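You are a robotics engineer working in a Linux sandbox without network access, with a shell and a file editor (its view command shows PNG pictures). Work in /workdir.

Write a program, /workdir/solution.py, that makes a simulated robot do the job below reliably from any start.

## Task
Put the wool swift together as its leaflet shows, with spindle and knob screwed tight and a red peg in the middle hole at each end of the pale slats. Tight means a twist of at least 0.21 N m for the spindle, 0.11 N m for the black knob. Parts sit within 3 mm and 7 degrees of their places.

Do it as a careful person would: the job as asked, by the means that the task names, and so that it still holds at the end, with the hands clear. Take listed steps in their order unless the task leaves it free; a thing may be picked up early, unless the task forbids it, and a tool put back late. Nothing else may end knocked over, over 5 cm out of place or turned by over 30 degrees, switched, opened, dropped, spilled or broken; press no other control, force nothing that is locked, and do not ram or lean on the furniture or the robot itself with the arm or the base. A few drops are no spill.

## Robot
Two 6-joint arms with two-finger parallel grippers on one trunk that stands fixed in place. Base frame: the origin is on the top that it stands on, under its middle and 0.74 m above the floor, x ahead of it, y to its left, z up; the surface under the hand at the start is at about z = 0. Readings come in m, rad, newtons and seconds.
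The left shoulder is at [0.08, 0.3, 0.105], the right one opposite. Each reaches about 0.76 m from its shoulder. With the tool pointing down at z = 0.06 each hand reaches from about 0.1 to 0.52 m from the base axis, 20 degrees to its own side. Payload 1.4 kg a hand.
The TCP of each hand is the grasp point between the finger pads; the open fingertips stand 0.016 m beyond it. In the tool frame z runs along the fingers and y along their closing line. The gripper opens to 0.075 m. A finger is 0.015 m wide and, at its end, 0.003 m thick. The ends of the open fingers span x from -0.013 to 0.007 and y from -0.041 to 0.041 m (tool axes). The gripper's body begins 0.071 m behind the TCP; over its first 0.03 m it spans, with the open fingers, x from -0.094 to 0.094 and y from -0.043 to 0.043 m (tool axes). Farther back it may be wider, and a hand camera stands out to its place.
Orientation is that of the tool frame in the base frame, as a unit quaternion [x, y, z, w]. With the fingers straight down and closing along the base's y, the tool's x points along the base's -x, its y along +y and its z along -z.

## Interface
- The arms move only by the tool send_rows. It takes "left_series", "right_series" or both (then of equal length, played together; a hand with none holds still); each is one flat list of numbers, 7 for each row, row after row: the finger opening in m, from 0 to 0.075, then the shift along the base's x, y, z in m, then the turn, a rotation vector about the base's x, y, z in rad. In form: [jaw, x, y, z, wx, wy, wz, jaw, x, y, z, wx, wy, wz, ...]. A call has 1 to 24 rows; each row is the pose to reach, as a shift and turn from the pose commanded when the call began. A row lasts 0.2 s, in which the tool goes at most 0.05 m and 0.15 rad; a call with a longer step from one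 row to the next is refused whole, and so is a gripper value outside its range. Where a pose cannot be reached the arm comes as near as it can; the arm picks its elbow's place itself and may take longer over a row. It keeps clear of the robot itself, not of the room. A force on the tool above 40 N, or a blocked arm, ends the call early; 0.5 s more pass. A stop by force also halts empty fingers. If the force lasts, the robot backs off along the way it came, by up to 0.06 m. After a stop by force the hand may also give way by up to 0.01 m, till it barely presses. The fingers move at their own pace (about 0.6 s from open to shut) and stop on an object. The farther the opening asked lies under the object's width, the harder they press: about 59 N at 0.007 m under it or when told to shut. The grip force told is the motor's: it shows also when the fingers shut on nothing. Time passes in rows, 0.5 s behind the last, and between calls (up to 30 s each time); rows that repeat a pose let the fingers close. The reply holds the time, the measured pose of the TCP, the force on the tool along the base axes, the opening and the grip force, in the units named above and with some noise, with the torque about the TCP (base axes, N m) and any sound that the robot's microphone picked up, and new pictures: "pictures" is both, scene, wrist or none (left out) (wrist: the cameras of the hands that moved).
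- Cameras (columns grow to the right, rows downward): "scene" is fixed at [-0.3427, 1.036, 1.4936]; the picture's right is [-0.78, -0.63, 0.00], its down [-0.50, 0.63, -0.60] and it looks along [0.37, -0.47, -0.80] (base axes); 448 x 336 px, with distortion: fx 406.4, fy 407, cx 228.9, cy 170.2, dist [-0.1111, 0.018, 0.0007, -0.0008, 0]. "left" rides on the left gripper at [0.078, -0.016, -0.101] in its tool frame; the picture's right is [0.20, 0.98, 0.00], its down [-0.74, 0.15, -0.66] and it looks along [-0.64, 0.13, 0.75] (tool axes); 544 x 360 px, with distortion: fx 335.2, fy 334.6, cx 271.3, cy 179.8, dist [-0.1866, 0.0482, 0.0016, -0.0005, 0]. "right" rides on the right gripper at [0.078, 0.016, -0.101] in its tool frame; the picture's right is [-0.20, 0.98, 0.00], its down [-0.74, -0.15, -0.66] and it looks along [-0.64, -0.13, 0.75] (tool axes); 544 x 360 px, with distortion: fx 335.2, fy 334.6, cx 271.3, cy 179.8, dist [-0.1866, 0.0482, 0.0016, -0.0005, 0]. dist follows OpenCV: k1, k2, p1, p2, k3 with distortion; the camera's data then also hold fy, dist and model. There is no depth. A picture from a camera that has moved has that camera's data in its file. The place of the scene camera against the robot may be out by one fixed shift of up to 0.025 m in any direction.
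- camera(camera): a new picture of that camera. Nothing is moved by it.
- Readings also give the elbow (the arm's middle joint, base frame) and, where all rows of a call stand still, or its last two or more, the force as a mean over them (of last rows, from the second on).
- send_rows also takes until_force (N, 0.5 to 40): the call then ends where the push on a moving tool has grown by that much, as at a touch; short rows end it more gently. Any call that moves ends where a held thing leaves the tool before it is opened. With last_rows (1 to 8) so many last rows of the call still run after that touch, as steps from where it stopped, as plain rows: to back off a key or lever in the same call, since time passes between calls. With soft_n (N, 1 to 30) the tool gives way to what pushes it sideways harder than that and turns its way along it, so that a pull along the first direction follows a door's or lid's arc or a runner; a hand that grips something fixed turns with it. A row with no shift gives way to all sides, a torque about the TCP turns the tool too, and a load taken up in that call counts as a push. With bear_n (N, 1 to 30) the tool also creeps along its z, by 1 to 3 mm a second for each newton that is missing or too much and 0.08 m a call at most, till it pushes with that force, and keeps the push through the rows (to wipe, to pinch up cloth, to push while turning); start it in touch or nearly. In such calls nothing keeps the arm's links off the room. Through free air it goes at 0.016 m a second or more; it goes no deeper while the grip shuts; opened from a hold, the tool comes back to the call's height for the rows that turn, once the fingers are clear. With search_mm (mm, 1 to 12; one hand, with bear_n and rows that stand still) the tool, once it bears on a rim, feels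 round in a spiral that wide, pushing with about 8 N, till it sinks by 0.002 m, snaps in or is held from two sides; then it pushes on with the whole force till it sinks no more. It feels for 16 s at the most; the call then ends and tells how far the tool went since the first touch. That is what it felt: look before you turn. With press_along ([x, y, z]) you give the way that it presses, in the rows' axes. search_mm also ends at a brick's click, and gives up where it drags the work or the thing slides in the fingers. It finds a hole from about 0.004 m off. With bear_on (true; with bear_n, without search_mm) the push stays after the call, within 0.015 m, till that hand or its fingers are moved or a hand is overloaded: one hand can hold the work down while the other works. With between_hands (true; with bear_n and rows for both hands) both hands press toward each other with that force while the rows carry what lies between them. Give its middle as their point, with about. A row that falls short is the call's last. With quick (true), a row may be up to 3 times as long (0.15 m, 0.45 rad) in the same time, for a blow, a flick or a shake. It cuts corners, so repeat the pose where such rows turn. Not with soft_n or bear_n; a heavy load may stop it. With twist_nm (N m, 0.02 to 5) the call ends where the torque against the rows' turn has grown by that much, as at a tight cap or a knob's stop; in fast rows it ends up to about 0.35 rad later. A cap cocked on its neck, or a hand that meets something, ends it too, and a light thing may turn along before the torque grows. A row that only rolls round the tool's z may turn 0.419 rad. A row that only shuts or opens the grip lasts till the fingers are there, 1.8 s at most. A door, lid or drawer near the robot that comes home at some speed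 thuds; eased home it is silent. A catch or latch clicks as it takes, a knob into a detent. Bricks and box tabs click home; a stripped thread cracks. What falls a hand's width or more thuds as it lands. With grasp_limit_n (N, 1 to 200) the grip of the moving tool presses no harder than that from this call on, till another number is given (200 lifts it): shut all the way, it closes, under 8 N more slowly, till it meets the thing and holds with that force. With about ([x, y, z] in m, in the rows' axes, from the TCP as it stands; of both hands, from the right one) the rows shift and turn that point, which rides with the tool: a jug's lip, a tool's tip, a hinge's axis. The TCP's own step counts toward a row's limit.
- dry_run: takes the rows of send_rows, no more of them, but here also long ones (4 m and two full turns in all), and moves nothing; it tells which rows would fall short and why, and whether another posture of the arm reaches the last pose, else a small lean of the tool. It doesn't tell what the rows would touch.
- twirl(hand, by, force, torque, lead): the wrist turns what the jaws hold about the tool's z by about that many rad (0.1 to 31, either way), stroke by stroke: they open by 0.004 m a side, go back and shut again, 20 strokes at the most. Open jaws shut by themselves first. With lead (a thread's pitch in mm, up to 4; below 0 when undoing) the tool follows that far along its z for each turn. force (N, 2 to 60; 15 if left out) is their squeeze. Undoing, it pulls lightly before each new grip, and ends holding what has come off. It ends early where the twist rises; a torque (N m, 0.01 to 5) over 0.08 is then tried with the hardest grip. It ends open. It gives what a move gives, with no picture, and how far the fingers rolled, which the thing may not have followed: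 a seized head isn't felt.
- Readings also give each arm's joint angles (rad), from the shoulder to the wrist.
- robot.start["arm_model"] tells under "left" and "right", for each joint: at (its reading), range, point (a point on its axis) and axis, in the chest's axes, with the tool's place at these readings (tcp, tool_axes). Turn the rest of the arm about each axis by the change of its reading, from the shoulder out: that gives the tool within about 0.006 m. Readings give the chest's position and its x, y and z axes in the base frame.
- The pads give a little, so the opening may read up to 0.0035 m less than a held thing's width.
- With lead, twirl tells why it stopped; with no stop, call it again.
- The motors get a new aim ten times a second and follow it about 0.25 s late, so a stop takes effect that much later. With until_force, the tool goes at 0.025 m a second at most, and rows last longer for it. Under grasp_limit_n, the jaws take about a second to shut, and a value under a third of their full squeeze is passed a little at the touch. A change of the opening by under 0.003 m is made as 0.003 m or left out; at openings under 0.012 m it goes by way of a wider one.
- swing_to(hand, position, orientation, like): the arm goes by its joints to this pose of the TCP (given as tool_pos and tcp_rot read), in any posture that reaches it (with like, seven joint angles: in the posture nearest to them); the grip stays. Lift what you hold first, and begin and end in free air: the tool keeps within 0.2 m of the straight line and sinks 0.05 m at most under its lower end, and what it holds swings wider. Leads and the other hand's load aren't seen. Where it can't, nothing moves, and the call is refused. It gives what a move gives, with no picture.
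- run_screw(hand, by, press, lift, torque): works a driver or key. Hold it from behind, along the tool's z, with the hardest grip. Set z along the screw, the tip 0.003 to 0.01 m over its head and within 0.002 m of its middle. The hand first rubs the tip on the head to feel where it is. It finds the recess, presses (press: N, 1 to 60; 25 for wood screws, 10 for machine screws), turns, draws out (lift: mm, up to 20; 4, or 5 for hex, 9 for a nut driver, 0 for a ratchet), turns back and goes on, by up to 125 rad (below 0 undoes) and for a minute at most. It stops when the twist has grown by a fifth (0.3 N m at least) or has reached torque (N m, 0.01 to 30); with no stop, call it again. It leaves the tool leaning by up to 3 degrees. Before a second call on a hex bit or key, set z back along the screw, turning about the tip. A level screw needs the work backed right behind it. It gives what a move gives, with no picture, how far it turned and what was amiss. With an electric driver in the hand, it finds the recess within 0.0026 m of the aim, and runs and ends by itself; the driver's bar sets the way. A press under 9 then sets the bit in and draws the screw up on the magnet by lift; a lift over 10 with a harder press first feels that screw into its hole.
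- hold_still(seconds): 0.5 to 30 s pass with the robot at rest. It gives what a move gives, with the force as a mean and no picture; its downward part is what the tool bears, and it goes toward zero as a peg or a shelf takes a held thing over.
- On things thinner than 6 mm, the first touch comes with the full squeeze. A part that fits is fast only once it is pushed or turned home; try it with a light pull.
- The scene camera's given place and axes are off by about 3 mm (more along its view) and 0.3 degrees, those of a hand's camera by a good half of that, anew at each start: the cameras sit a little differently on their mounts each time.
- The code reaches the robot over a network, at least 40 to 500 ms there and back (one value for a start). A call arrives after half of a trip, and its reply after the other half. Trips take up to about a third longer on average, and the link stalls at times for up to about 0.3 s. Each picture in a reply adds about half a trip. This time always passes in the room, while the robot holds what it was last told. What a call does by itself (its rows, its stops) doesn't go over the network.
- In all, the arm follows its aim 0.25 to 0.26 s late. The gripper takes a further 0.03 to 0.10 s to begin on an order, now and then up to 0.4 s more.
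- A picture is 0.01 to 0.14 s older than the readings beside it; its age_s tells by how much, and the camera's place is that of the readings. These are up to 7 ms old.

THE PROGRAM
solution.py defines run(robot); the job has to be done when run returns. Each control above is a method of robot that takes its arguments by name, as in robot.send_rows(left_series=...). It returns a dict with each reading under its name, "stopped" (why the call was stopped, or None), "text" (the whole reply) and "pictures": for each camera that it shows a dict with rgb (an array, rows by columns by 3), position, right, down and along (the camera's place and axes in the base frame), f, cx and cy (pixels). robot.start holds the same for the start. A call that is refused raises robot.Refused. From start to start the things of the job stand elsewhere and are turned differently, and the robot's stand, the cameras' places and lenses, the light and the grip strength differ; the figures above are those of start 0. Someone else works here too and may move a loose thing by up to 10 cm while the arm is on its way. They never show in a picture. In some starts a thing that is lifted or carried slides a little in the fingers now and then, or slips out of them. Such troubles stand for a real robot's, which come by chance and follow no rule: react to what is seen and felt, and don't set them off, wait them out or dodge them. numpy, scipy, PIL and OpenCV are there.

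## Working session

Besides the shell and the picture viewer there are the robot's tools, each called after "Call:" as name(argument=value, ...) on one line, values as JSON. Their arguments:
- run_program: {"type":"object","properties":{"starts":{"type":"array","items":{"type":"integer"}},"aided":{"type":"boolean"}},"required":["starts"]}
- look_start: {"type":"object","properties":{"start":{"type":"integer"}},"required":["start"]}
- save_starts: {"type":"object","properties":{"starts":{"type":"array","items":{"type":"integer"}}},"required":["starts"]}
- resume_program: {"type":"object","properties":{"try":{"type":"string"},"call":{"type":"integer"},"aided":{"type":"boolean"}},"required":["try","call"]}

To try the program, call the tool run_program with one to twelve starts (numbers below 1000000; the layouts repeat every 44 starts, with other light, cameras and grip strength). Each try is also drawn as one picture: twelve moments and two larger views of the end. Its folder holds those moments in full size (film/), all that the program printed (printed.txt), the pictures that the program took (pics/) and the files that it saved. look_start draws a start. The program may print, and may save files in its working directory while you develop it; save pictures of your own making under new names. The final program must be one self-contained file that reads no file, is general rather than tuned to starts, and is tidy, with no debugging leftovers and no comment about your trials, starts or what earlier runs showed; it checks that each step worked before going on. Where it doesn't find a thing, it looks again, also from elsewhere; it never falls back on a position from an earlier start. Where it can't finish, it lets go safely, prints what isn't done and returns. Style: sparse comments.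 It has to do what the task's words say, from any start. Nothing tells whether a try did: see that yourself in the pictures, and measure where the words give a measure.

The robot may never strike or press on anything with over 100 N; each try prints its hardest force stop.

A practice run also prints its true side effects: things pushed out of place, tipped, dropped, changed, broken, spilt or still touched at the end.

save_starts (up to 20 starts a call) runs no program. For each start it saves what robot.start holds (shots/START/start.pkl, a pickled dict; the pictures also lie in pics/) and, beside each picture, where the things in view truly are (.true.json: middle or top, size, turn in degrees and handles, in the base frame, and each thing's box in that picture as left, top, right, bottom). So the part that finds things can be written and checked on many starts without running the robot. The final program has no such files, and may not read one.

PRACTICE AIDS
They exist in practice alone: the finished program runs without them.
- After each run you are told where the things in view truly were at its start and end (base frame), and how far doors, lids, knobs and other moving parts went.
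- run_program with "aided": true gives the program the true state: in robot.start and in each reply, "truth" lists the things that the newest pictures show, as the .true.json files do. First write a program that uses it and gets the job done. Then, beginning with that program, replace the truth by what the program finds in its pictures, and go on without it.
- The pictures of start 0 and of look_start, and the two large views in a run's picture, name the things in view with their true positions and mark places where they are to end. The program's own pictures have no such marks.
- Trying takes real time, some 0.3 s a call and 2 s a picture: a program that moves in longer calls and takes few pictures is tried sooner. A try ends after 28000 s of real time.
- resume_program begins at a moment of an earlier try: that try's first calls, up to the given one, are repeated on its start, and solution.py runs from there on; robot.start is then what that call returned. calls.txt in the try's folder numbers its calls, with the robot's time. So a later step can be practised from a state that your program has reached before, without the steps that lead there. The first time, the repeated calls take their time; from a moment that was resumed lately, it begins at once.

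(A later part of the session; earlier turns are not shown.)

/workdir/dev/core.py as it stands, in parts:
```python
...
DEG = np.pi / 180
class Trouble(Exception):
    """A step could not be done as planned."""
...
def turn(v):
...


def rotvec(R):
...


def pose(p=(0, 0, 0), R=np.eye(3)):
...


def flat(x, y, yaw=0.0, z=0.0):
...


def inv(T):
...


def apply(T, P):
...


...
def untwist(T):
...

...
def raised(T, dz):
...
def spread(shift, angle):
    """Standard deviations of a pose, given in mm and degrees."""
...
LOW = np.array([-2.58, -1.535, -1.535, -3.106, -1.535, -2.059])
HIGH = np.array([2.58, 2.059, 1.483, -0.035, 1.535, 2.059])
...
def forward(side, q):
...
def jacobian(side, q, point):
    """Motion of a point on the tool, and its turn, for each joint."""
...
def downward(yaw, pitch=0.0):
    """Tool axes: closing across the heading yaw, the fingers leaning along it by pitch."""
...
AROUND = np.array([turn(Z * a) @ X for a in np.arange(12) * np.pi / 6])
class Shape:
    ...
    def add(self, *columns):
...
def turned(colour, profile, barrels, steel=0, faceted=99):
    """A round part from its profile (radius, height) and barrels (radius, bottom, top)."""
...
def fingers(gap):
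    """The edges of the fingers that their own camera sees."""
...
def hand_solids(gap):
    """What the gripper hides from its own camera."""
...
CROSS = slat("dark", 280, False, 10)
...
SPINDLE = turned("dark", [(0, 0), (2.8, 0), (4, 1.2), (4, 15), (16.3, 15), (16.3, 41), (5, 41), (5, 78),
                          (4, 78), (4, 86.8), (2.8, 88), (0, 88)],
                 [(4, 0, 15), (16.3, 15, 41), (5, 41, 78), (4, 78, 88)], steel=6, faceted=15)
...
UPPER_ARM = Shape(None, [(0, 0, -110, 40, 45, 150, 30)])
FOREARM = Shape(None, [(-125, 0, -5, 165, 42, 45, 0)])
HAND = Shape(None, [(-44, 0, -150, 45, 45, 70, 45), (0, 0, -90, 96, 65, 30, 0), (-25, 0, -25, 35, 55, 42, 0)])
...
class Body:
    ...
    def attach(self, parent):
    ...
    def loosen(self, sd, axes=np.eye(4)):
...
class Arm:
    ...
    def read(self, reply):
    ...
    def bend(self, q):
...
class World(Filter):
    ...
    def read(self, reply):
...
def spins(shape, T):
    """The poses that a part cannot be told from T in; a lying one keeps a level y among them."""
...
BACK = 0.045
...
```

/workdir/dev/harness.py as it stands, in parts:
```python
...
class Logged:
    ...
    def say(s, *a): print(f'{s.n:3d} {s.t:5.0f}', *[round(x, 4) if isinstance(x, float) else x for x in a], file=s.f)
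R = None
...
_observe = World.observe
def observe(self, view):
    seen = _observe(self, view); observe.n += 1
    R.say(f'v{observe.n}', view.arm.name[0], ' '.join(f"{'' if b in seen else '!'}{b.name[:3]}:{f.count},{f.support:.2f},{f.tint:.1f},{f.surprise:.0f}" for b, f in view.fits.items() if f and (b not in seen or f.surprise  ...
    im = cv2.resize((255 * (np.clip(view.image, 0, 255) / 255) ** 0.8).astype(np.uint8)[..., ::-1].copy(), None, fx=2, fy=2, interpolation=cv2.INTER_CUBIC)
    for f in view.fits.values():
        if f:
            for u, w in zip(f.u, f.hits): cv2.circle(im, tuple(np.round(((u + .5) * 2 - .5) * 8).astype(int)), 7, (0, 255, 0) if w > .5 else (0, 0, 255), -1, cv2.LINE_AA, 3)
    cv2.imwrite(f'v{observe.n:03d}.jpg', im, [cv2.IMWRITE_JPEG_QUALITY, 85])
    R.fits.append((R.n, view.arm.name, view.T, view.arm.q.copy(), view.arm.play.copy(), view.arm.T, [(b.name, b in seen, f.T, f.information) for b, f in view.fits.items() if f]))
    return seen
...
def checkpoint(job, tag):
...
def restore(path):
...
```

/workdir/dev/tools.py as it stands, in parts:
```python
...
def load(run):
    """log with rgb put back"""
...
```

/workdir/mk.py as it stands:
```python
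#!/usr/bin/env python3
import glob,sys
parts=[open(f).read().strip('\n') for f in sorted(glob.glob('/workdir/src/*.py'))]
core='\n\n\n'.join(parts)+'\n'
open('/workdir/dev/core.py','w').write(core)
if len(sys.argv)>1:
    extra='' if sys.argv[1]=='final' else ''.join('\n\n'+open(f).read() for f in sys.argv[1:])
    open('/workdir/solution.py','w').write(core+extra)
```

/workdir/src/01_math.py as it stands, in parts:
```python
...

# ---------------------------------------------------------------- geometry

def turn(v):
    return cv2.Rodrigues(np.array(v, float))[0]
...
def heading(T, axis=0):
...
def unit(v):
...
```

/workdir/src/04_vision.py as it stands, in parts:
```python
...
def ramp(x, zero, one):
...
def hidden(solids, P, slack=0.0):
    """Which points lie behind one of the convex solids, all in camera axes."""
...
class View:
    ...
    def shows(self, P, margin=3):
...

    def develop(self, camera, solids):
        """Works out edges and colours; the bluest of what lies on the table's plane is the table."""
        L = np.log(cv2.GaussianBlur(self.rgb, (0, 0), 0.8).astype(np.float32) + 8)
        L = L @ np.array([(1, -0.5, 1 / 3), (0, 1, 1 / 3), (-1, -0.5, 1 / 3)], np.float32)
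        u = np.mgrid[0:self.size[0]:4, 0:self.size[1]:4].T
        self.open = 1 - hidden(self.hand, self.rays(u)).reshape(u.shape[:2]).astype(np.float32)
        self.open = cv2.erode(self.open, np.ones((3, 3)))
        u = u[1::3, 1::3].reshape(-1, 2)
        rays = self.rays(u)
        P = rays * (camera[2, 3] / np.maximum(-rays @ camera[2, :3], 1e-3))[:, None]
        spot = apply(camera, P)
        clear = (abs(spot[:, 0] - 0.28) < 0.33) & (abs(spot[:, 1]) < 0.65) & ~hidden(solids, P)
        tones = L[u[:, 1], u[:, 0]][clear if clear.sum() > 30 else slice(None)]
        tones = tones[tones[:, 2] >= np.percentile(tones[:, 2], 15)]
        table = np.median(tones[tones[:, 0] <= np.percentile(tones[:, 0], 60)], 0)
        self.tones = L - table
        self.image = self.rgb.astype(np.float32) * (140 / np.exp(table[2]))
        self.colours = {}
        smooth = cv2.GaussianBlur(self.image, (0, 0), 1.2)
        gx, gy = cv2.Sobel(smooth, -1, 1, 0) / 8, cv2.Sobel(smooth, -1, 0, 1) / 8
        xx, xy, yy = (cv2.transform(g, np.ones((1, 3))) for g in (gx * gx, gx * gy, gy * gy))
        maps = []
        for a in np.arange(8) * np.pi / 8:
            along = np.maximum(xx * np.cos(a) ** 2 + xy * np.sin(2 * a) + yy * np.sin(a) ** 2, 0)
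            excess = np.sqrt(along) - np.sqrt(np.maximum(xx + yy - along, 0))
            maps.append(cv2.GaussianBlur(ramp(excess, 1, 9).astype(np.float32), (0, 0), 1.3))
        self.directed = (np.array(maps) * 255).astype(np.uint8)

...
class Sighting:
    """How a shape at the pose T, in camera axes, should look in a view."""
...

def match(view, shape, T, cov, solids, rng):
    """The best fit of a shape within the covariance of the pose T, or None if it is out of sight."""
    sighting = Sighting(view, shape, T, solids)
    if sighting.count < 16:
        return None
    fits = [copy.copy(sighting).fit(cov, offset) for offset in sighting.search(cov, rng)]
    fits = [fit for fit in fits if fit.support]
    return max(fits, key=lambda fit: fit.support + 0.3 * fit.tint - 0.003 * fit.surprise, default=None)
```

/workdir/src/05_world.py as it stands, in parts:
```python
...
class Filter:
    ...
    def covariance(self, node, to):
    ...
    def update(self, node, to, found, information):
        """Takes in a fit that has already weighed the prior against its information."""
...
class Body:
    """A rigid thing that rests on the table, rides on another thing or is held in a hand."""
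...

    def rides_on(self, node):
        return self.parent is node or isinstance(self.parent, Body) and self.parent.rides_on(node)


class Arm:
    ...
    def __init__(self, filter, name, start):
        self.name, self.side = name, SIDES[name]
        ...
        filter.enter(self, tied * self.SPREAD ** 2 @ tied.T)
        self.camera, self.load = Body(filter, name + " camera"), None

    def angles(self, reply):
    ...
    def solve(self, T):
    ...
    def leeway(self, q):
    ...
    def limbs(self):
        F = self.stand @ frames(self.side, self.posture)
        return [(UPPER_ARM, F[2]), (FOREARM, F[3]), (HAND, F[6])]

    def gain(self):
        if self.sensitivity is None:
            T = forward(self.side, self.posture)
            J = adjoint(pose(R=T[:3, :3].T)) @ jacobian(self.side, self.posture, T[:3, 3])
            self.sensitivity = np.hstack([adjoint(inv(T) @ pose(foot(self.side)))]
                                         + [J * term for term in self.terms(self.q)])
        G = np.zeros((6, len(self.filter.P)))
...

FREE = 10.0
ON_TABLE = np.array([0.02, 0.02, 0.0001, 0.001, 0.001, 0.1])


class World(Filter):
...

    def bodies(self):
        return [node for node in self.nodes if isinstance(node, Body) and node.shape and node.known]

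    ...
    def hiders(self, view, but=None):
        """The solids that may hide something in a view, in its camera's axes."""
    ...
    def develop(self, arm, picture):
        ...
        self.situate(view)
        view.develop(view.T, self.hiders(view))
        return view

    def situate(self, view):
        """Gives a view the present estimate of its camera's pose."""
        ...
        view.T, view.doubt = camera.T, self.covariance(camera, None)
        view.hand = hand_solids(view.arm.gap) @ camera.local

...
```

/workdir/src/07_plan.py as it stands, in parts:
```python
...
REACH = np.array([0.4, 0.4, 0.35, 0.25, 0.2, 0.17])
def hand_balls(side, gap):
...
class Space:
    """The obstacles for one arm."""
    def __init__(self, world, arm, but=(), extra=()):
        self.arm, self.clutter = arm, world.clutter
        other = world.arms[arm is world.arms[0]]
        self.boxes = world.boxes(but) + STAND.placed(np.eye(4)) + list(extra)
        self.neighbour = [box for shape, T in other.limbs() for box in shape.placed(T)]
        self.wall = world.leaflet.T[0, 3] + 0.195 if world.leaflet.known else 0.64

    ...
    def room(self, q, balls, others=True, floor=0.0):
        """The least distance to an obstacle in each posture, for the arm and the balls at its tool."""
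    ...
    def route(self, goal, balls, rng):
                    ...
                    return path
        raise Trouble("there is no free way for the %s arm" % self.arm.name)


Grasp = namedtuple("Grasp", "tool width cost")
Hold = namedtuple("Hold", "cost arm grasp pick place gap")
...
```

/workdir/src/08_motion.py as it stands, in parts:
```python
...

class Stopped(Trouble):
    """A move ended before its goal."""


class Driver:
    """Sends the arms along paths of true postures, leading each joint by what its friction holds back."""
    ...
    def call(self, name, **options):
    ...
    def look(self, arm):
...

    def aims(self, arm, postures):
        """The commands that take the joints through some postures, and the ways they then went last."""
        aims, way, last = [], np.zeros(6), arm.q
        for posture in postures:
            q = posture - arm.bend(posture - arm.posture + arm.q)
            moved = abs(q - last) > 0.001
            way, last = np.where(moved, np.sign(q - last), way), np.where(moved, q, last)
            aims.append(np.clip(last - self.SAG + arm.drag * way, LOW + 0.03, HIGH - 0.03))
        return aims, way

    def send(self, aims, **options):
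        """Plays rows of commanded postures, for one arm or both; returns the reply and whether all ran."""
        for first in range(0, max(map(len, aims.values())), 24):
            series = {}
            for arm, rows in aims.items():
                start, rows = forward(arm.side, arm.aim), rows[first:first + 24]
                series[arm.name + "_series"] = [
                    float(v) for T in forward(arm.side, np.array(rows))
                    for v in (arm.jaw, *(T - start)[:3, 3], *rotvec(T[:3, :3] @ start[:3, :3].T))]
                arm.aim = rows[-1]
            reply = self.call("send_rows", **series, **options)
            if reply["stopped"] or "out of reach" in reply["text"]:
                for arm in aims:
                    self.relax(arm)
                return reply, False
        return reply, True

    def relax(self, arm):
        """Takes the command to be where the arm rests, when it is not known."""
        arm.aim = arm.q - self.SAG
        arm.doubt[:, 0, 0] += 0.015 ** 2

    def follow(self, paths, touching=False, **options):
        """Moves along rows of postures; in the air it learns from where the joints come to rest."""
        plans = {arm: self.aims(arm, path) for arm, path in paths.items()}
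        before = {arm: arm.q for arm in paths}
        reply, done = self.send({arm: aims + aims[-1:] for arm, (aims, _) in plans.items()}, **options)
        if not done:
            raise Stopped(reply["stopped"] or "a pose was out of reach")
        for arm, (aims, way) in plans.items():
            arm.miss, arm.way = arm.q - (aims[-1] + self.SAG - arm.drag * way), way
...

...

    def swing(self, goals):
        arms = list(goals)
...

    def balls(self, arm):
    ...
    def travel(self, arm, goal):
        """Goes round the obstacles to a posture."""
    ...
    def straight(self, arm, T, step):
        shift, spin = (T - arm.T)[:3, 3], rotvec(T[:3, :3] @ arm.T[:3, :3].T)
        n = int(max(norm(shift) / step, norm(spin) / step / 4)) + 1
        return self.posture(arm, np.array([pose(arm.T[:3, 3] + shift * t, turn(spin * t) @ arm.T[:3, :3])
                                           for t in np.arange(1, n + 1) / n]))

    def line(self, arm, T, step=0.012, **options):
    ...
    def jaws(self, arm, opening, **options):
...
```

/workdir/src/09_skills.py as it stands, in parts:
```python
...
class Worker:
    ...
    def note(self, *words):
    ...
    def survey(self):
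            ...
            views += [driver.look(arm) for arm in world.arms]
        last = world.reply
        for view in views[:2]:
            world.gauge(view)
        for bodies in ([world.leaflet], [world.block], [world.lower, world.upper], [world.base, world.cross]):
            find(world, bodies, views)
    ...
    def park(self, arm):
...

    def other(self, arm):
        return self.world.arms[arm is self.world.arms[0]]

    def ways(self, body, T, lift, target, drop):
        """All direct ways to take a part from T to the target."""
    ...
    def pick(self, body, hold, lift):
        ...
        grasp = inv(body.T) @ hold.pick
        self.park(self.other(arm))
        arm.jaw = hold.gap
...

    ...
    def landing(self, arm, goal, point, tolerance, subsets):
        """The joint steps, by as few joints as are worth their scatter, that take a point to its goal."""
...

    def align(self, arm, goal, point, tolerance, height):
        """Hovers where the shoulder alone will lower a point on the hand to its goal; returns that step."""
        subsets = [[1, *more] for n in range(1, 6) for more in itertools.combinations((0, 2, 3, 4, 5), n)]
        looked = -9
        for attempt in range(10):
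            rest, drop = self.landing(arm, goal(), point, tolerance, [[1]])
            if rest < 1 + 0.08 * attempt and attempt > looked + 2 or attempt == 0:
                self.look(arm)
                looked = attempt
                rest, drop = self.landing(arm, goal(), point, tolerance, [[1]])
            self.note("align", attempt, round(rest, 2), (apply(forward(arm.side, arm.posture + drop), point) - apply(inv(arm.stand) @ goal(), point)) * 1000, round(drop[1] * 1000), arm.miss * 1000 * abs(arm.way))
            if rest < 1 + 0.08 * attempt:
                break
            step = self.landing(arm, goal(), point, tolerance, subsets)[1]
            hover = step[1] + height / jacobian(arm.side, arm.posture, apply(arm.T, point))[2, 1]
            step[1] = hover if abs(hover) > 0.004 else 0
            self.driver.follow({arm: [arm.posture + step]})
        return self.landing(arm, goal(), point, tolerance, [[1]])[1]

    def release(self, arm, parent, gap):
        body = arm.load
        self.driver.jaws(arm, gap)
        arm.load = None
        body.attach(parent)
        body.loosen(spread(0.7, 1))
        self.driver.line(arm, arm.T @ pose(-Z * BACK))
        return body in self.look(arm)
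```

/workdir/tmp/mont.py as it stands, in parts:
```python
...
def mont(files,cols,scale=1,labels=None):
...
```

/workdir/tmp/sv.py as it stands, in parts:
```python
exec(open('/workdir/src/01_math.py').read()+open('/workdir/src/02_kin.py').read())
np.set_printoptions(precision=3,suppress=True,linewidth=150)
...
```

```bash
cd /workdir && python - <<'E'
p='src/08_motion.py'; s=open(p).read()
a=s.index('    def aims('); b=s.index('    def relax(')
s=s[:a]+'''    def aims(self, arm, postures):
        """The commands that take the joints through some postures, and how far each ran since it turned."""
        aims, run, last = [], np.zeros(6), arm.q
        for posture in postures:
            step = posture - arm.bend(posture - arm.posture + arm.q) - last
            step *= abs(step) > 0.001
            run, last = step + run * (run * step >= 0), last + step
            aims.append(np.clip(last - self.SAG + arm.drag * np.sign(run), LOW + 0.03, HIGH - 0.03))
        return aims, run

    def send(self, aims, **options):
        """Plays rows of commanded postures, for one arm or both; returns the reply and whether all ran."""
        paths = np.array([[arm.aim, *rows] for arm, rows in aims.items()]).transpose(1, 0, 2)
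        rows = []
        for a, b in zip(paths, paths[1:]):
            n = int(max(self.strides(arm.side, *ends) for arm, *ends in zip(aims, a, b)) * 0.8) + 1
            rows += list(np.linspace(a, b, n + 1)[1:])
        for first in range(0, len(rows), 24):
            series = {}
            for arm, path in zip(aims, np.array(rows[first:first + 24]).transpose(1, 0, 2)):
                start, arm.aim = forward(arm.side, arm.aim), path[-1]
                series[arm.name + "_series"] = [
                    float(v) for T in forward(arm.side, path)
                    for v in (arm.jaw, *(T - start)[:3, 3], *rotvec(T[:3, :3] @ start[:3, :3].T))]
            reply = self.call("send_rows", **series, **options)
            if reply["stopped"] or "out of reach" in reply["text"]:
                for arm in aims:
                    self.relax(arm)
                return reply, False
        return reply, True

    @staticmethod
    def strides(side, a, b):
        """How many rows a straight joint move takes at a brisk pace."""
        T = forward(side, np.linspace(a, b, 9))
        turns = norm(rotvec(T[1:, :3, :3] @ T[:-1, :3, :3].transpose(0, 2, 1)), axis=1)
        return 8 * max(norm(np.diff(T[:, :3, 3], axis=0), axis=1).max() / 0.038, turns.max() / 0.115)

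'''+s[b:]
a=s.index('        for arm, (aims, way) in plans'); b=s.index('    def swing(')
s=s[:a]+'''        for arm, (aims, run) in plans.items():
            way = np.sign(run) * (abs(run) > 0.009)
            arm.miss, arm.way = arm.q - (aims[-1] + self.SAG - arm.drag * way), way
            if not touching:
                gone = min(norm(arm.q - before[arm]), 1)
                P = arm.doubt + np.diag([0.0007 ** 2 + 0.012 ** 2 * gone, 0.003 ** 2 * gone])
                H = np.c_[abs(way), -way]
                PH = np.einsum("nij,nj->ni", P, H)
                K = PH / ((PH * H).sum(1) + 0.0025 ** 2 + (0.004 * gone) ** 2)[:, None]
                arm.doubt = P - K[:, :, None] * PH[:, None]
                arm.aim = arm.aim + K[:, 0] * arm.miss
                arm.drag = np.clip(arm.drag + K[:, 1] * arm.miss, 0.003, 0.03)
        return reply

    def paced(self, sides, corners, speed=1.0):
        """Rows along straight joint moves, easing in and out of each, for one or more arms at once."""
        rows = []
        for a, b in zip(corners, corners[1:]):
            n = int(max(map(self.strides, sides, a, b)) / speed) + 2
            pace = np.minimum(np.minimum(np.arange(n) + 1, n - np.arange(n)) / 2, 1)
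            rows += [np.add(a, t * np.subtract(b, a)) for t in np.cumsum(pace) / pace.sum()]
        return np.array(rows).transpose(1, 0, 2)

'''+s[b:]
s=s.replace('''        n = int(max(norm(shift) / step, norm(spin) / step / 4)) + 1
        return self.posture(arm, np.array([pose(arm.T[:3, 3] + shift * t, turn(spin * t) @ arm.T[:3, :3])
                                           for t in np.arange(1, n + 1) / n]))''','''        n = int(max(norm(shift) / step, norm(spin) / step / 4)) + 1
        return self.posture(arm, np.array([pose(arm.T[:3, 3] + shift * t, turn(spin * t) @ arm.T[:3, :3])
                                           for t in np.r_[np.arange(1, n), n - 0.25, n] / n]))''')
open(p,'w').write(s)

p='src/09_skills.py'; s=open(p).read()
a=s.index('    def align('); 
s=s[:a]+'''    def align(self, arm, goal, point, tolerance, height):
        """Hovers where the shoulder alone will lower a point on the hand to its goal; returns that step."""
        subsets = [[1, *more] for n in range(1, 6) for more in itertools.combinations((0, 2, 3, 4, 5), n)]
        fresh = False
        for attempt in range(10):
            rest, drop = self.landing(arm, goal(), point, tolerance, [[1]])
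            if attempt == 0 or rest < 1 + 0.08 * attempt and not fresh:
                self.look(arm)
                rest, drop = self.landing(arm, goal(), point, tolerance, [[1]])
                fresh = rest < 3
            self.note("align", attempt, round(rest, 2), (apply(forward(arm.side, arm.posture + drop), point) - apply(inv(arm.stand) @ goal(), point)) * 1000, round(drop[1] * 1000), arm.miss * 1000 * abs(arm.way))
            if rest < 1 + 0.08 * attempt:
                break
            step = self.landing(arm, goal(), point, tolerance, subsets)[1]
            hover = step[1] + height / jacobian(arm.side, arm.posture, apply(arm.T, point))[2, 1]
            step[1] = hover if abs(hover) > 0.008 else 0
            run_up = np.array([0.02, 0.02, 0.03, 0.03, 0.025, 0.025]) * (step != 0)
            self.driver.follow({arm: [arm.posture + step - run_up * t for t in (1, 1, 0.5, 0.2, 0)]})
        return self.landing(arm, goal(), point, tolerance, [[1]])[1]

    def wiggle(self, arm, push, radius, spin=0.0):
        """Circles the hand while it bears down, so that a part on a rim slips in."""
        T = arm.T
        rows = [pose(T[:3, 3] + (turn(Z * a) @ X) * radius * size - Z * push, turn(Z * spin * size * np.sin(a / 2)) @ T[:3, :3])
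                for a, size in zip(np.arange(21) * np.pi / 4, np.interp(np.arange(21), (0, 17, 20), (0.15, 1, 0)))]
        self.driver.follow({arm: self.driver.posture(arm, np.array(rows))}, touching=True)

    def sink(self, arm, left, spin=0.0):
        """Lowers the held part in short steps till nothing is left to go; False if it stays stuck."""
        step, stuck = 0.005, 0
        while left() > 0.0012:
            before = left()
            step = min(step, before + 0.002)
            self.driver.line(arm, raised(arm.T, -step), 0.004, touching=True)
            self.note("sink", left() * 1000, arm.force)
            if before - left() > 0.4 * min(step, before):
                step = min(step * 1.6, 0.012)
                continue
            if left() < 0.0025 or stuck == 2:
                break
            step, stuck = 0.005, stuck + 1
            self.wiggle(arm, 0.003, 0.002 * stuck + 0.001, spin)
            self.note("wiggle", left() * 1000, arm.force)
        return left() < 0.0025

    def mate(self, arm, anchor, local, depth, play, spin=0.0):
        """Fits the held part into its place on the anchor, from depth above it."""
        body, driver = arm.load, self.driver

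        def tool(height):
            return anchor.T @ raised(local, height) @ inv(body.local)

        def left():
            return (inv(anchor.T) @ body.T - local)[2, 3]

        for attempt in range(6):
            driver.line(arm, tool(depth + 0.006))
            yaw = 0.6 if body is self.world.cross else 8 if len(body.shape.flanks) else 2
            step = self.align(arm, lambda: tool(depth), body.local[:3, 3], np.r_[np.ones(3) * play, np.array([1.5, 1.5, yaw]) * DEG], 0.005)
            driver.follow({arm: [arm.posture + step * t for t in (0.5, 1, 1.5)]}, touching=True)
            self.note("entry", (inv(anchor.T) @ body.T - local)[:3, 3] * 1000, arm.force)
            if self.sink(arm, left, spin):
                return
            self.look(arm)
            self.note("stuck", (inv(anchor.T) @ body.T - local)[:3, 3] * 1000, arm.force)
        raise Trouble("the %s does not go into its place" % body.name)

    def release(self, arm, parent, gap):
        body = arm.load
        self.driver.jaws(arm, gap)
        arm.load = None
        body.attach(parent)
        body.loosen(spread(0.7, 1))
        self.driver.line(arm, arm.T @ pose(-Z * BACK))
        return body in self.look(arm)
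'''
open(p,'w').write(s)
E
cat > dev/xlib.py <<'E'
def rel(a,b): 
    e=untwist(inv(b)@a); return np.r_[e[:3]*1000,e[3:]/DEG]
def bring(job,b,anchor,local,depth,lift=0.04):
    w=job.world; d=job.driver
    hold=job.ways(b,b.T,lift,anchor.T@local,depth+0.015)[0]; arm=hold.arm; R.say(b.name,arm.name,hold.cost,hold.gap,rel(hold.grasp.tool,np.eye(4)))
    job.pick(b,hold,lift)
    local=min(spins(b.shape,local),key=lambda S:norm(anchor.T@S@inv(b.local)-hold.place))
    d.travel(arm,d.posture(arm,anchor.T@raised(local,depth+0.015)@inv(b.local))); job.look(arm)
    return arm,hold,local
E
cat > dev/x2.py <<'E'
def main(robot):
    job=restore('/workdir/runs/013_start3/ck_over.pkl'); w=job.world; d=job.driver; arm=w.arms[0]; b=w.cross
    local=min(spins(CROSS,flat(0,0,np.pi/2)),key=lambda S:norm(w.base.T@S-b.T))
    job.mate(arm,w.base,local,0.009,0.0004); job.release(arm,w.base,0.054); R.say('placed',rel(b.local,local)); checkpoint(job,'cross')
    b=w.spindle; local=flat(0,0,0,0.009)
    arm,hold,local=bring(job,b,w.base,local,0.009); checkpoint(job,'sp_over')
    job.mate(arm,w.base,local,0.009,0.001); checkpoint(job,'sp_in'); b.loosen(spread(0.5,4)); job.release(arm,w.base,hold.gap); R.say('placed',rel(b.local,local)); checkpoint(job,'sp_stood')
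E
./mk.py dev/harness.py dev/xlib.py dev/x2.py
```

```text
(no output)
```

Call:
resume_program(try="013_start3", call=49)

```text
start 3: the program ran to its end; ended at 235 s after 71 calls; force stops 0; side effects: none; picture: runs/017_start3/film.png
truly, at the start (base frame, m): threaded base slat middle [0.387, 0.028, 0.009], turned 30.0 degrees; dark cross slat middle [0.335, 0.175, 0.009], turned 177.0 degrees; pale swift slat middle [0.381, 0.313, 0.009], turned 178.0 degrees; pale swift slat middle [0.283, 0.413, 0.009], turned -167.0 degrees; red peg middle [0.411, -0.261, 0.065], turned 90.0 degrees; red peg middle [0.468, -0.262, 0.065], turned 88.0 degrees; red peg middle [0.409, -0.321, 0.065], turned 88.0 degrees; red peg middle [0.466, -0.322, 0.065], turned 88.0 degrees; bearing disc middle [0.352, -0.452, 0.005], turned -68.0 degrees; bearing disc middle [0.498, -0.13, 0.005], turned 100.0 degrees; spindle middle [0.297, -0.28, 0.016], turned -179.0 degrees; black knob middle [0.216, -0.306, 0.014], turned 119.0 degrees; peg block middle [0.409, -0.291, 0.013], turned -92.0 degrees; wool swift leaflet middle [0.643, -0.016, 0.133], turned -88.0 degrees; turned column middle [0.463, -0.62, 0.04], turned 90.0 degrees
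truly, at the end (base frame, m): threaded base slat middle [0.244, 0.006, 0.009], turned 0.0 degrees; dark cross slat middle [0.245, 0.006, 0.009], turned 90.0 degrees; pale swift slat middle [0.381, 0.313, 0.009], turned 178.0 degrees; pale swift slat middle [0.283, 0.413, 0.009], turned -167.0 degrees; red peg middle [0.411, -0.261, 0.065], turned 90.0 degrees; red peg middle [0.468, -0.262, 0.065], turned 88.0 degrees; red peg middle [0.409, -0.321, 0.065], turned 88.0 degrees; red peg middle [0.466, -0.322, 0.065], turned 88.0 degrees; bearing disc middle [0.352, -0.452, 0.005], turned -68.0 degrees; bearing disc middle [0.498, -0.13, 0.005], turned 100.0 degrees; spindle middle [0.244, 0.006, 0.052], turned -161.0 degrees; black knob middle [0.216, -0.306, 0.014], turned 119.0 degrees; peg block middle [0.409, -0.291, 0.013], turned -92.0 degrees; red tape gun middle [0.347, 0.744, 0.029], turned 10.0 degrees; wool swift leaflet middle [0.643, -0.016, 0.133], turned -88.0 degrees
```

```bash
cd /workdir && ./dbg 0
```

```text
/workdir/runs/017_start3
 51 87 v1 l bas:150,0.98,1.0,2 cro:121,0.96,1.0,0
 51 87 align 0 6.09 [1.74 1.86 0.07] 18 [ 0. -5.28 5.49 -7.26 -0. -0. ]
 52 90 align 1 4.26 [ 1.23 -0.93 -0.54] 19 [ 0. 0. -0. -4.16 -1.82 -8.35]
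 53 92 align 2 2.7 [ 0.5 -0.76 -0.38] 19 [ 0. -0. -0. -4.26 -0. -1.07]
 54 94 align 3 4.76 [ 0.9 -1.45 -0.61] 19 [ 0. 0. -0. -7.26 0. -0. ]
 55 96 align 4 3.73 [ 0.69 -1.11 -0.5 ] 20 [-0. -0. -0. -5.53 -0. -0. ]
 57 99 v2 l !bas:152,0.98,1.0,42 cro:121,0.96,1.0,0
 57 99 align 5 1.1 [-0.29 -0.06 -0.1 ] 19 [-0. -0. -0. -0.54 0. -0. ]
 58 101 entry [-0.59 0.1 5.47] [-0.7 1.4 -0.6]
 59 103 sink 1.9 [-1.5 0.2 0.8]
 60 104 sink 1.5492 [-0.8 0.7 4. ]
 63 108 v3 l bas:195,1.00,0.9,7 cro:137,0.93,1.0,2 dis:90,0.82,0.8,13 !kno:35,0.34,1.0,3
 63 108 placed [-0.22 0.42 0.48 0.55 -0.08 -0.03]
 63 108 CHECKPOINT cross 63
 63 108 spindle right 2.4008 0.03 [ -6.52 0. 60.54 0. 111.25 0. ]
 67 120 v4 r spi:105,0.87,0.7,2 blo:92,1.00,0.8,6 peg:65,0.87,1.0,2 kno:59,0.93,0.7,7
 69 123 v5 r spi:134,0.78,0.8,1 blo:82,1.00,0.9,2 kno:64,0.78,0.8,1 peg:23,0.95,1.0,0
 70 125 settle [-0.98 0.29 1.25]
 71 127 settle [-0.71 0.45 1.14]
 72 128 settle [-1.05 0.15 1.15]
 73 130 grip 0.0088 54.4 0.01
 75 132 v6 r blo:97,1.00,0.9,1 spi:98,0.78,0.8,0 peg:67,0.82,1.0,0 peg:60,0.94,1.0,0 kno:61,0.87,0.8,0 peg:23,1.00,1.0,0
 78 142 v7 r spi:98,0.80,0.7,1 bas:91,0.61,0.7,8 dis:101,0.93,0.6,16
 78 142 CHECKPOINT sp_over 78
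 80 145 v8 r bas:111,0.70,0.6,2 spi:98,0.82,0.6,1 cro:52,0.98,0.8,1
 80 145 align 0 2.47 [-1.74 -1.53 0.56] 8 [-0. 2.71 0. 11.86 -0.84 -4.78]
 81 148 align 1 0.4 [ 0.19 0.03 -0.2 ] 21 [-0. 0. -0. -1.64 1.39 -0.83]
 82 149 entry [1.61 0.21 9.75] [-1.2 -3.2 2.8]
 83 151 sink 10.1014 [-1.4 -1.2 3.7]
 84 156 wiggle 11.2749 [0.6 3.3 0. ]
 85 158 sink 10.7275 [-0.5 -0.1 1.4]
 86 164 wiggle 10.9166 [-0.4 2.8 -0.2]
 87 165 sink 11.0786 [-0.6 -0.4 2.1]
 88 165 v9 r !lea:92,0.83,0.0,2 !spi:98,0.71,0.1,0 !bas:75,0.72,0.0,9 !cro:55,0.83,0.0,3 !dis:42,0.95,0.0,0 !low:30,1.00,0.2,1
 88 165 stuck [16.01 16.19 11.08] [-0.6 -0.4 2.1]
 90 168 v10 r !bas:110,0.23,0.7,2 spi:98,0.84,0.6,0 cro:48,0.82,0.9,7
 90 168 align 0 2.44 [ 0.22 -2.31 0.56] 9 [-3.28 1.64 3.74 -3.28 9.64 -0. ]
 91 171 align 1 1.67 [ 1.01 -1.33 0.17] 12 [-0. 0. -0. 5.95 -0. 5.26]
 92 173 align 2 0.57 [ 0.32 -0.32 -0.05] 13 [ 0. -0. -0. -0. -5.89 -3.74]
 93 175 entry [ 0.78 -0.01 10.27] [-0.9 -1.7 0.7]
 94 177 sink 10.0604 [0.1 1.3 0.6]
 95 182 wiggle 10.4824 [ 0.5 4. -0.3]
 96 184 sink 10.6708 [-0.7 -0.1 1.9]
 97 189 wiggle 10.9723 [-0.7 3.5 -1.1]
 98 191 sink 10.948 [-0.2 0.2 2.3]
 99 191 v11 r bas:80,0.81,0.7,15 spi:98,0.79,0.6,0 cro:64,0.83,0.5,3 !dis:38,0.94,0.3,0
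 99 191 stuck [11.07 16.21 9.44] [-0.2 0.2 2.3]
101 193 v12 r bas:101,0.68,0.7,6 spi:98,0.87,0.7,0 cro:30,0.87,0.9,1
101 193 align 0 0.9 [ 0.26 -0.73 0.03] 21 [ 5.33 2.39 1.64 -14.23 -0. 0. ]
102 196 entry [ 1.49 -1.42 9.22] [-1.1 -2. 1.1]
103 198 sink 9.1472 [-0.8 0.9 2.6]
104 203 wiggle 9.2064 [-0.4 3.1 -0.9]
105 205 sink 9.4199 [-0.1 -0.1 2.8]
106 210 wiggle 10.3167 [ 0.5 3.8 -0.9]
107 212 sink 9.7243 [-1.2 0.8 2.3]
108 212 v13 r !bas:97,0.60,0.3,3 spi:97,0.81,0.6,0 !dis:51,0.95,0.3,0 cro:49,0.85,0.5,0
108 212 stuck [13.43 7.57 9.67] [-1.2 0.8 2.3]
110 215 v14 r bas:101,0.69,0.6,4 spi:97,0.85,0.6,0 cro:33,0.80,0.9,0
110 215 align 0 3.58 [ 1.65 -3.16 0.54] 17 [-3.24 -1.46 -2.35 4.14 4.96 -0.87]
112 218 v15 r !bas:96,0.67,0.3,5 spi:97,0.84,0.7,0 cro:42,0.93,0.9,0
112 218 align 1 0.75 [-0.33 -0.74 0.07] 16 [ 3.9 -1.09 0. 2.22 -5.69 1.17]
113 220 entry [1.41 0. 9.48] [-1.3 -1.9 1.4]
114 222 sink 8.8932 [-1.8 1.2 1.1]
115 228 wiggle 7.1937 [ 0. 3.4 -0.7]
116 229 sink 4.245 [-1.4 0.5 1.5]
117 231 sink 0.0577 [-1.7 -0.1 2. ]
117 231 CHECKPOINT sp_in 117
120 234 v16 r spi:101,0.93,0.8,13 !bas:79,0.16,0.6,2 cro:44,0.81,0.9,16
120 234 placed [13.13 2.61 -1.19 -0.14 -1.27 -3.05]
120 234 CHECKPOINT sp_stood 120
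120 234 real 252 cpu 5
```

```bash
cd /workdir && cat > vw <<'E'
#!/usr/bin/env python3
# vw run cols scale n...
import sys,glob; sys.path.insert(0,'/workdir/tmp')
import cv2; from mont import mont
d=sorted(glob.glob(f'/workdir/runs/{sys.argv[1]}*'))[-1]; s=float(sys.argv[3])
cv2.imwrite('/workdir/tmp/a.png',mont([cv2.resize(cv2.imread(f'{d}/v{int(n):03d}.jpg'),None,fx=s/2,fy=s/2,interpolation=cv2.INTER_AREA) for n in sys.argv[4:]],int(sys.argv[2]),labels=sys.argv[4:]))
E
chmod +x vw; ./vw 017 2 1.3 5 8 9 16
```

```text
(no output)
```

View /workdir/tmp/a.png

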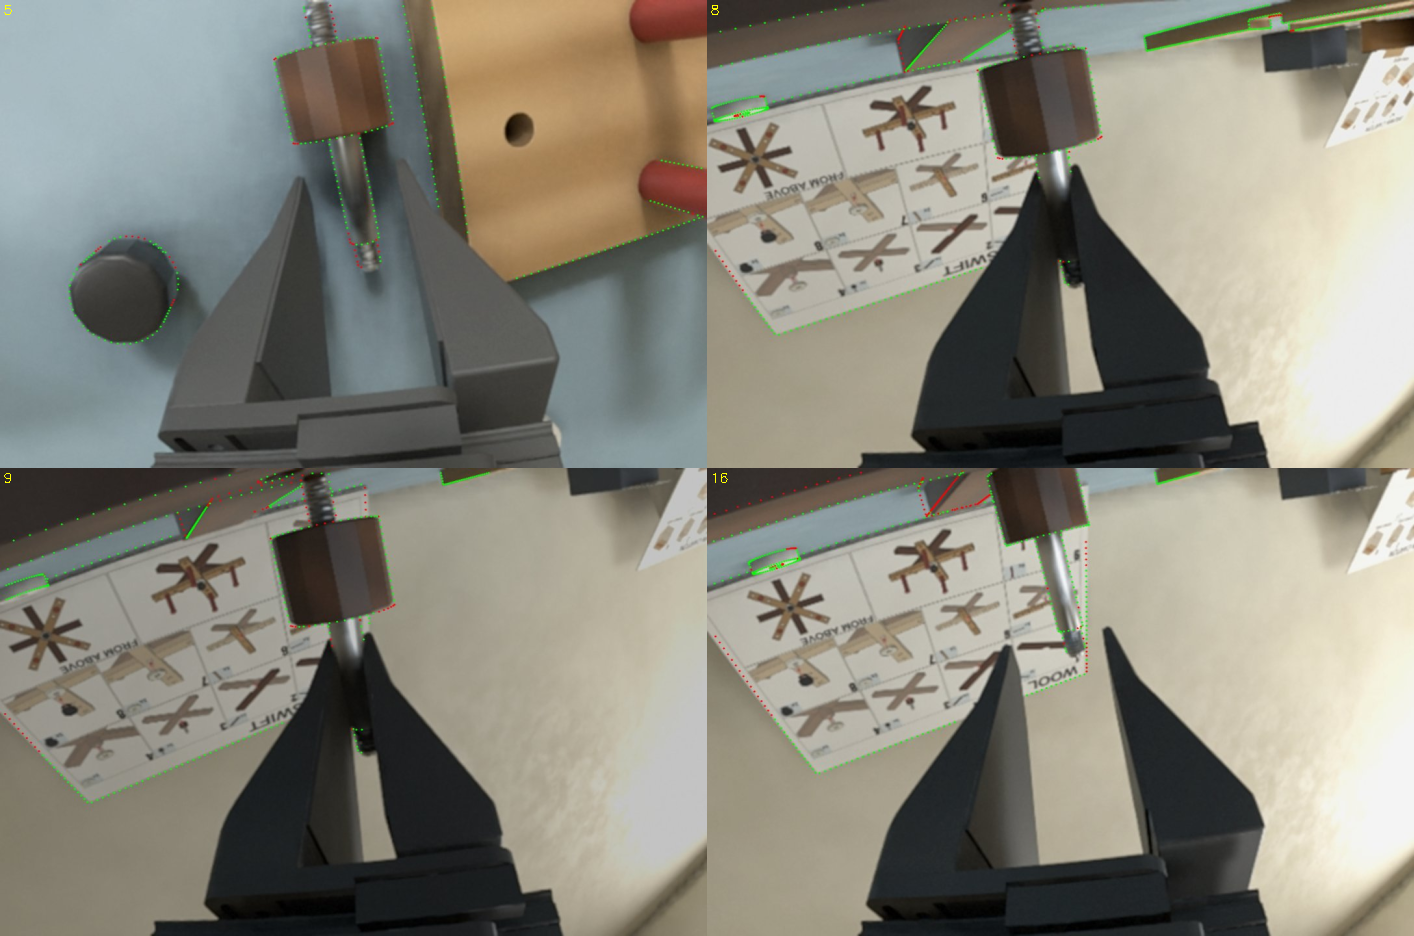

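```bash
cd /workdir && python tmp/c1.py runs/017_start3 right | sed -n '/^ 29/,/^ 41/p' | cut -c1-150; python - <<'E'
import sys; sys.path.insert(0,'dev')
from tools import *
L=load('runs/017_start3')
for i in range(31,40):
    r=L[i][2]
    if 'right_tool_pos' in r: print(i,np.array(r['right_tool_pos'])*1000)
for c in ('left','right'):
  o=[]
  for run in ('runs/012_start3','runs/017_start3'):
    for f in sorted(glob.glob(f'{run}/pics/*_{c}.png')):
        im=cv2.imread(f)[...,::-1].astype(float); Lg=np.log(im+8); w=Lg[...,0]-Lg[...,2]; m=(w<np.percentile(w[im.mean(2)>60],8))&(im.mean(2)>60)
        o.append(f'{np.median(w[m]):.2f}/{np.median(Lg[m].mean(1)):.2f}')
  print(c,*o)
E
```

```text
32 [247.7  -9.2  70.8]
33 [248.5  -9.8  65.1]
34 [250.7  -7.7  64.9]
35 [253.8  -5.2  65.7]
36 [255.1  -3.5  64.8]
37 [259.8  -0.9  64.5]
38 [261.5   2.1  64.1]
left -0.21/5.01 -0.21/5.05 -0.21/4.90 -0.21/5.00 -0.21/4.89 -0.22/4.93 -0.22/4.92 -0.21/5.07 -0.21/4.96 -0.21/4.96 -0.21/4.89
right -0.19/4.93 -0.18/4.91 -0.18/4.92 -0.19/5.03 -0.19/4.87 -0.18/4.93 -0.18/4.91 -0.19/4.86 -0.20/4.75 -0.19/4.98 -0.16/4.95 -0.15/5.04 0.00/5.57 -0.15/5.01 -0.02/5.14 -0.16/4.95 -0.12/5.07 -0.16/4.91 -0.15/5.05 -0.04/5.05
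```

```bash
cd /workdir && python - <<'E'
p='src/04_vision.py'; s=open(p).read()
s=s.replace('''    def develop(self, camera, solids):
        """Works out edges and colours; the bluest of what lies on the table's plane is the table."""''','''    def develop(self, camera, solids, usual=None):
        """Works out edges and colours; the table is the bluest on its plane, or what is like its usual tone."""''')
s=s.replace('''        table = np.median(tones[tones[:, 0] <= np.percentile(tones[:, 0], 60)], 0)
        self.tones = L - table
        self.image = self.rgb.astype(np.float32) * (140 / np.exp(table[2]))
''','''        if usual is None:
            tones = tones[tones[:, 0] <= np.percentile(tones[:, 0], 60)]
        else:
            tones = np.vstack([tones[(abs(tones - usual) < (0.08, 0.04, 0.6)).all(1)]] + [usual] * 25)
        self.table = np.median(tones, 0)
        self.tones = L - self.table
        self.image = self.rgb.astype(np.float32) * (140 / np.exp(self.table[2]))
''')
open(p,'w').write(s)

p='src/05_world.py'; s=open(p).read()
s=s.replace('''        self.camera, self.load = Body(filter, name + " camera"), None
''','''        self.camera, self.load, self.table_tone = Body(filter, name + " camera"), None, None
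''')
s=s.replace('''        return [(UPPER_ARM, F[2]), (FOREARM, F[3]), (HAND, F[6])]
''','''        return [(UPPER_ARM, F[2]), (FOREARM, F[3]), (HAND, F[6])]

    def solids(self):
        """What the arm hides from the other arm's camera."""
        (_, elbow), (_, wrist), _ = self.limbs()
        return np.vstack([UPPER_ARM.solids @ inv(elbow), FOREARM.solids @ inv(wrist),
                          np.vstack([HAND.solids[:2], hand_solids(self.gap)]) @ inv(self.T)])
''')
s=s.replace('''    def bodies(self):''','''    def other(self, arm):
        return self.arms[arm is self.arms[0]]

    def bodies(self):''')
s=s.replace("view.develop(view.T, self.hiders(view))","view.develop(view.T, self.hiders(view), arm.table_tone)")
s=s.replace("view.hand = hand_solids(view.arm.gap) @ camera.local","view.hand = np.vstack([hand_solids(view.arm.gap) @ camera.local, self.other(view.arm).solids() @ view.T])")
s=s.replace('''    def rides_on(self, node):
        return self.parent is node or isinstance(self.parent, Body) and self.parent.rides_on(node)
''','''    def root(self):
        return self.parent.root() if isinstance(self.parent, Body) else self
''')
a=s.index('    def observe(')
s=s[:a]+'''    def spot(self, view, body):
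        """Fits a body where it is believed to be, or nearby if it has been pushed or has slid in the fingers."""
        def attempt():
            return match(view, body.shape, inv(view.T) @ body.T, self.covariance(body, view.arm.camera),
                         self.hiders(view, body), self.rng)

        fit, root, firm = attempt(), body.root(), self.P.copy()
        if fit and fit.count > 40 and (fit.support < 0.8 or fit.surprise > 30) and body is not self.leaflet:
            root.loosen(*((SLIDE, root.parent.T) if root.parent else (PUSH,)))
            again = attempt()
            if again and again.support > 0.75 and again.tint > 0.5 and grade(again) > grade(fit) + 0.1:
                again.moved = True
                return again
            self.P = firm
        return fit

    def observe(self, view):
        """Fits all known things that the view should show, the plainest first; returns the good fits."""
        camera, waiting, seen = view.arm.camera, [], {}
        view.fits = {}
        self.situate(view)
        for body in self.bodies():
            T = inv(view.T) @ body.T
            if view.shows(apply(T, body.shape.balls[:, :3]), -20).any():
                waiting.append((Sighting(view, body.shape, T, view.hand).count, body))
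        for _, body in sorted(waiting, key=lambda entry: -entry[0]):
            fit = view.fits[body] = self.spot(view, body)
            if fit and fit.support > 0.55 and fit.tint > 0.4 and fit.surprise < 50:
                self.update(body, camera, fit.T, fit.information)
                view.T, seen[body] = camera.T, fit
                body.misses, body.sightings = 0, body.sightings + 1
            elif fit and fit.share > 0.3:
                body.misses += 1
        self.situate(view)
        return seen
'''
s=s.replace('''FREE = 10.0
''','''FREE = 10.0
PUSH = np.array([0.005, 0.005, 0.0003, 0.003, 0.003, 0.04])
SLIDE = np.array([0.003, 0.0005, 0.003, 0.02, 0.08, 0.02])
''')
open(p,'w').write(s)

p='src/04_vision.py'; s=open(p).read()
s=s.replace('''def match(view''','''def grade(fit):
    return fit.support + 0.3 * fit.tint - 0.003 * fit.surprise


def match(view''').replace("key=lambda fit: fit.support + 0.3 * fit.tint - 0.003 * fit.surprise, default","key=grade, default")
open(p,'w').write(s)

p='src/07_plan.py'; s=open(p).read()
s=s.replace("        other = world.arms[arm is world.arms[0]]\n","").replace("in other.limbs()","in world.other(arm).limbs()")
s=s.replace('''Grasp = namedtuple(''','''def vantages(world, arm, point, distance, but=()):
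    """Postures from which the hand camera has a free view of a point, each with its cost and line of sight."""
    grid = np.array(list(itertools.product(np.arange(24) * np.pi / 12, (0.2, 0.45, 0.7, 0.9, 1.1),
                                           distance * np.array([1, 1.15, 1.3, 1.5, 1.8]))))
    tools = np.array([pose(R=downward(yaw, lean - 0.45)) for yaw, lean, _ in grid])
    sights = tools[:, :3, :3] @ arm.camera.local[:3, :3] @ unit(np.array([0, -0.25, 1]))
    eyes = point - sights * grid[:, 2:]
    tools[:, :3, 3] = eyes - tools[:, :3, :3] @ arm.camera.local[:3, 3]
    q = arm.solve(tools)
    ok = np.flatnonzero(arm.leeway(q) > 0.1)
    ok = ok[Space(world, arm, [arm.load]).room(q[ok], hand_balls(arm.side, 0.02)) > 0.035] if len(ok) else ok
    solids = np.vstack([world.other(arm).solids()] + [body.shape.solids @ inv(body.T)
                                                      for body in world.bodies() if body not in but])
    around = point + np.vstack([AROUND[::2] * 0.012, (0, 0, 0), Z * 0.015])
    costs = [grid[i, 2] / distance + 3 * hidden(solids @ pose(eyes[i]), around - eyes[i], 0.002).mean()
             + 0.3 * abs(grid[i, 1] - 0.8) + 0.3 * norm((q[i] - arm.posture) * REACH) for i in ok]
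    return [(costs[k], q[ok[k]], sights[ok[k]]) for k in np.argsort(costs)]


Grasp = namedtuple(''')
open(p,'w').write(s)

p='src/09_skills.py'; s=open(p).read()
s=s.replace('''    def other(self, arm):
        return self.world.arms[arm is self.world.arms[0]]

''','''    def watch(self, arm, point, distance=0.26, but=(), unlike=()):
        """Takes the camera to where it sees a point, from another side than before; returns its line of sight."""
        options = vantages(self.world, arm, point, distance, but)
        options.sort(key=lambda option: option[0] + sum(2 * ramp(option[2] @ sight, 0.7, 1) for sight in unlike))
        for cost, posture, sight in options[:3]:
            try:
                arm.jaw = 0.004
                self.driver.travel(arm, posture)
                self.note("watch", arm.name, cost, sight, norm(arm.camera.T[:3, 3] - point))
                return sight
            except Blocked:
                continue

''').replace("self.other(arm)","world.other(arm)")
s=s.replace('''        last = world.reply
''','''        last = world.reply
        for arm in world.arms:
            arm.table_tone = np.median([view.table for view in views if view.arm is arm], 0)
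''')
s=s.replace("def align(self, arm, goal, point, tolerance, height):","def align(self, arm, goal, point, tolerance, height, look):").replace('''                self.look(arm)
                rest, drop''','''                look()
                rest, drop''')
a=s.index('    def wiggle('); b=s.index('    def release(')
s=s[:a]+'''    def wiggle(self, arm, T, radius, spin=0.0):
        """Circles the hand round a pose that bears down, so that a part on a rim slips in."""
        rows = [pose(T[:3, 3] + (turn(Z * a) @ X) * radius * size, turn(Z * spin * size * np.sin(a / 2)) @ T[:3, :3])
                for a, size in zip(np.arange(21) * np.pi / 4, np.interp(np.arange(21), (0, 17, 20), (0.15, 1, 0)))]
        self.driver.follow({arm: self.driver.posture(arm, np.array(rows))}, touching=True)

    def sink(self, arm, tool, left, spin=0.0):
        """Lowers the held part in short steps till nothing is left to go; False if it stays stuck."""
        step, stuck = 0.005, 0
        while left() > 0.0012:
            before = left()
            step = min(step, before + 0.002)
            self.driver.line(arm, tool(before - step), 0.004, touching=True)
            self.note("sink", (arm.T - tool(0))[:3, 3] * 1000, arm.force)
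            if before - left() > 0.4 * min(step, before):
                step = min(step * 1.6, 0.012)
                continue
            if left() < 0.0025 or stuck == 2:
                break
            step, stuck = 0.005, stuck + 1
            self.wiggle(arm, tool(left() - 0.003), 0.0015 * stuck + 0.0005, spin)
            self.note("wiggle", (arm.T - tool(0))[:3, 3] * 1000, arm.force)
        return left() < 0.0025

    def mate(self, arm, anchor, local, depth, play, spin=0.0):
        """Fits the held part into its place on the anchor, from depth above it, while the other hand watches."""
        body, world, driver = arm.load, self.world, self.driver

        def tool(height):
            return anchor.T @ raised(local, height) @ inv(body.local)

        def left():
            return (inv(anchor.T) @ body.T - local)[2, 3]

        def look():
            for eye in eyes:
                self.look(eye)
                self.note("seen", eye.name, (inv(anchor.T) @ body.T - local)[:3, 3] * 1000, np.sqrt(np.diag(world.covariance(body, anchor))[:3]) * 1000)

        sight = self.watch(world.other(arm), apply(anchor.T @ local, Z * (depth + 0.002)), but=[anchor, world.base, world.cross])
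        eyes = [arm] if sight is None else [world.other(arm), arm]
        for attempt in range(6):
            driver.line(arm, tool(depth + 0.006))
            yaw = 0.6 if body is world.cross else 8 if len(body.shape.flanks) else 2
            step = self.align(arm, lambda: tool(depth), body.local[:3, 3], np.r_[np.ones(3) * play, np.array([1.5, 1.5, yaw]) * DEG], 0.005, look)
            driver.follow({arm: [arm.posture + step * t for t in (0.5, 1, 1.5)]}, touching=True)
            self.note("entry", (inv(anchor.T) @ body.T - local)[:3, 3] * 1000, arm.force)
            done = self.sink(arm, tool, left, spin)
            world.base.loosen(PUSH / 3)
            look()
            if done:
                return
        raise Trouble("the %s does not go into its place" % body.name)

'''+s[b:]
open(p,'w').write(s)

p='src/01_math.py'; s=open(p).read()
s=s.replace('''

# ---------------------------------------------------------------- geometry''','''

class Blocked(Trouble):
    """There is no free way to a pose."""


class Stopped(Trouble):
    """A move ended before its goal."""


# ---------------------------------------------------------------- geometry''')
open(p,'w').write(s)
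p='src/08_motion.py'; s=open(p).read()
s=s.replace('''class Stopped(Trouble):
    """A move ended before its goal."""


''','')
open(p,'w').write(s)
p='src/07_plan.py'; s=open(p).read()
s=s.replace('raise Trouble("there is no free','raise Blocked("there is no free')
open(p,'w').write(s)
p='dev/harness.py'; s=open(p).read()
s=s.replace("{b.name[:3]}:{f.count}","{'M' if hasattr(f,'moved') else ''}{b.name[:3]}:{f.count}").replace("(b not in seen or f.surprise > 12 or f.T[2, 3] < 0.21)","(b not in seen and f.count > 40 or f.surprise > 15 or hasattr(f,'moved') or f.support < 0.75 and f.count > 40) and b.name != 'leaflet'")
open(p,'w').write(s)
E
cat > dev/x2.py <<'E'
def main(robot):
    job=restore('/workdir/runs/017_start3/ck_sp_over.pkl'); w=job.world; d=job.driver; arm=w.arms[1]; b=w.spindle
    for a in w.arms: a.table_tone=np.array([-0.17,0.015,4.92],np.float32)
    local=min(spins(SPINDLE,flat(0,0,0,0.009)),key=lambda S:norm(w.base.T@S-b.T))
    job.mate(arm,w.base,local,0.009,0.0007); checkpoint(job,'sp_in'); b.loosen(spread(0.5,4)); job.release(arm,w.base,0.03); R.say('placed',rel(b.local,local)); job.look(w.arms[0]); R.say('placed',rel(b.local,local)); checkpoint(job,'sp_stood')
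    job.park(w.arms[0])
    G=lambda yaw:b.T@pose((0,0,0.034),downward(yaw-heading(b.T)))
    d.line(arm,raised(arm.T,0.03)); arm.jaw=0.055
    d.travel(arm,d.posture(arm,raised(G(1.05),0.06))); job.look(arm); d.line(arm,raised(G(1.05),0.01)); job.look(arm); d.line(arm,G(1.05)); R.say(rel(arm.T,G(1.05)),arm.q)
    job.watch(w.arms[0],b.T[:3,3]+Z*0.02,but=[b,w.base,w.cross]); job.look(w.arms[0]); R.say('before',rel(b.local,local))
    checkpoint(job,'twirl')
    for by in (3,6):
        r=d.call('twirl',hand='right',by=by,force=15,torque=0.25,lead=1.25); R.say(arm.q,arm.gap,rel(arm.T,G(1.05)))
        b.loosen(spread(1.5,2)); w.base.loosen(PUSH/2); job.look(arm); job.look(w.arms[0]); R.say('after',rel(b.local,local),rel(w.base.T,np.eye(4)))
E
./mk.py dev/harness.py dev/xlib.py dev/x2.py
```

```text
(no output)
```

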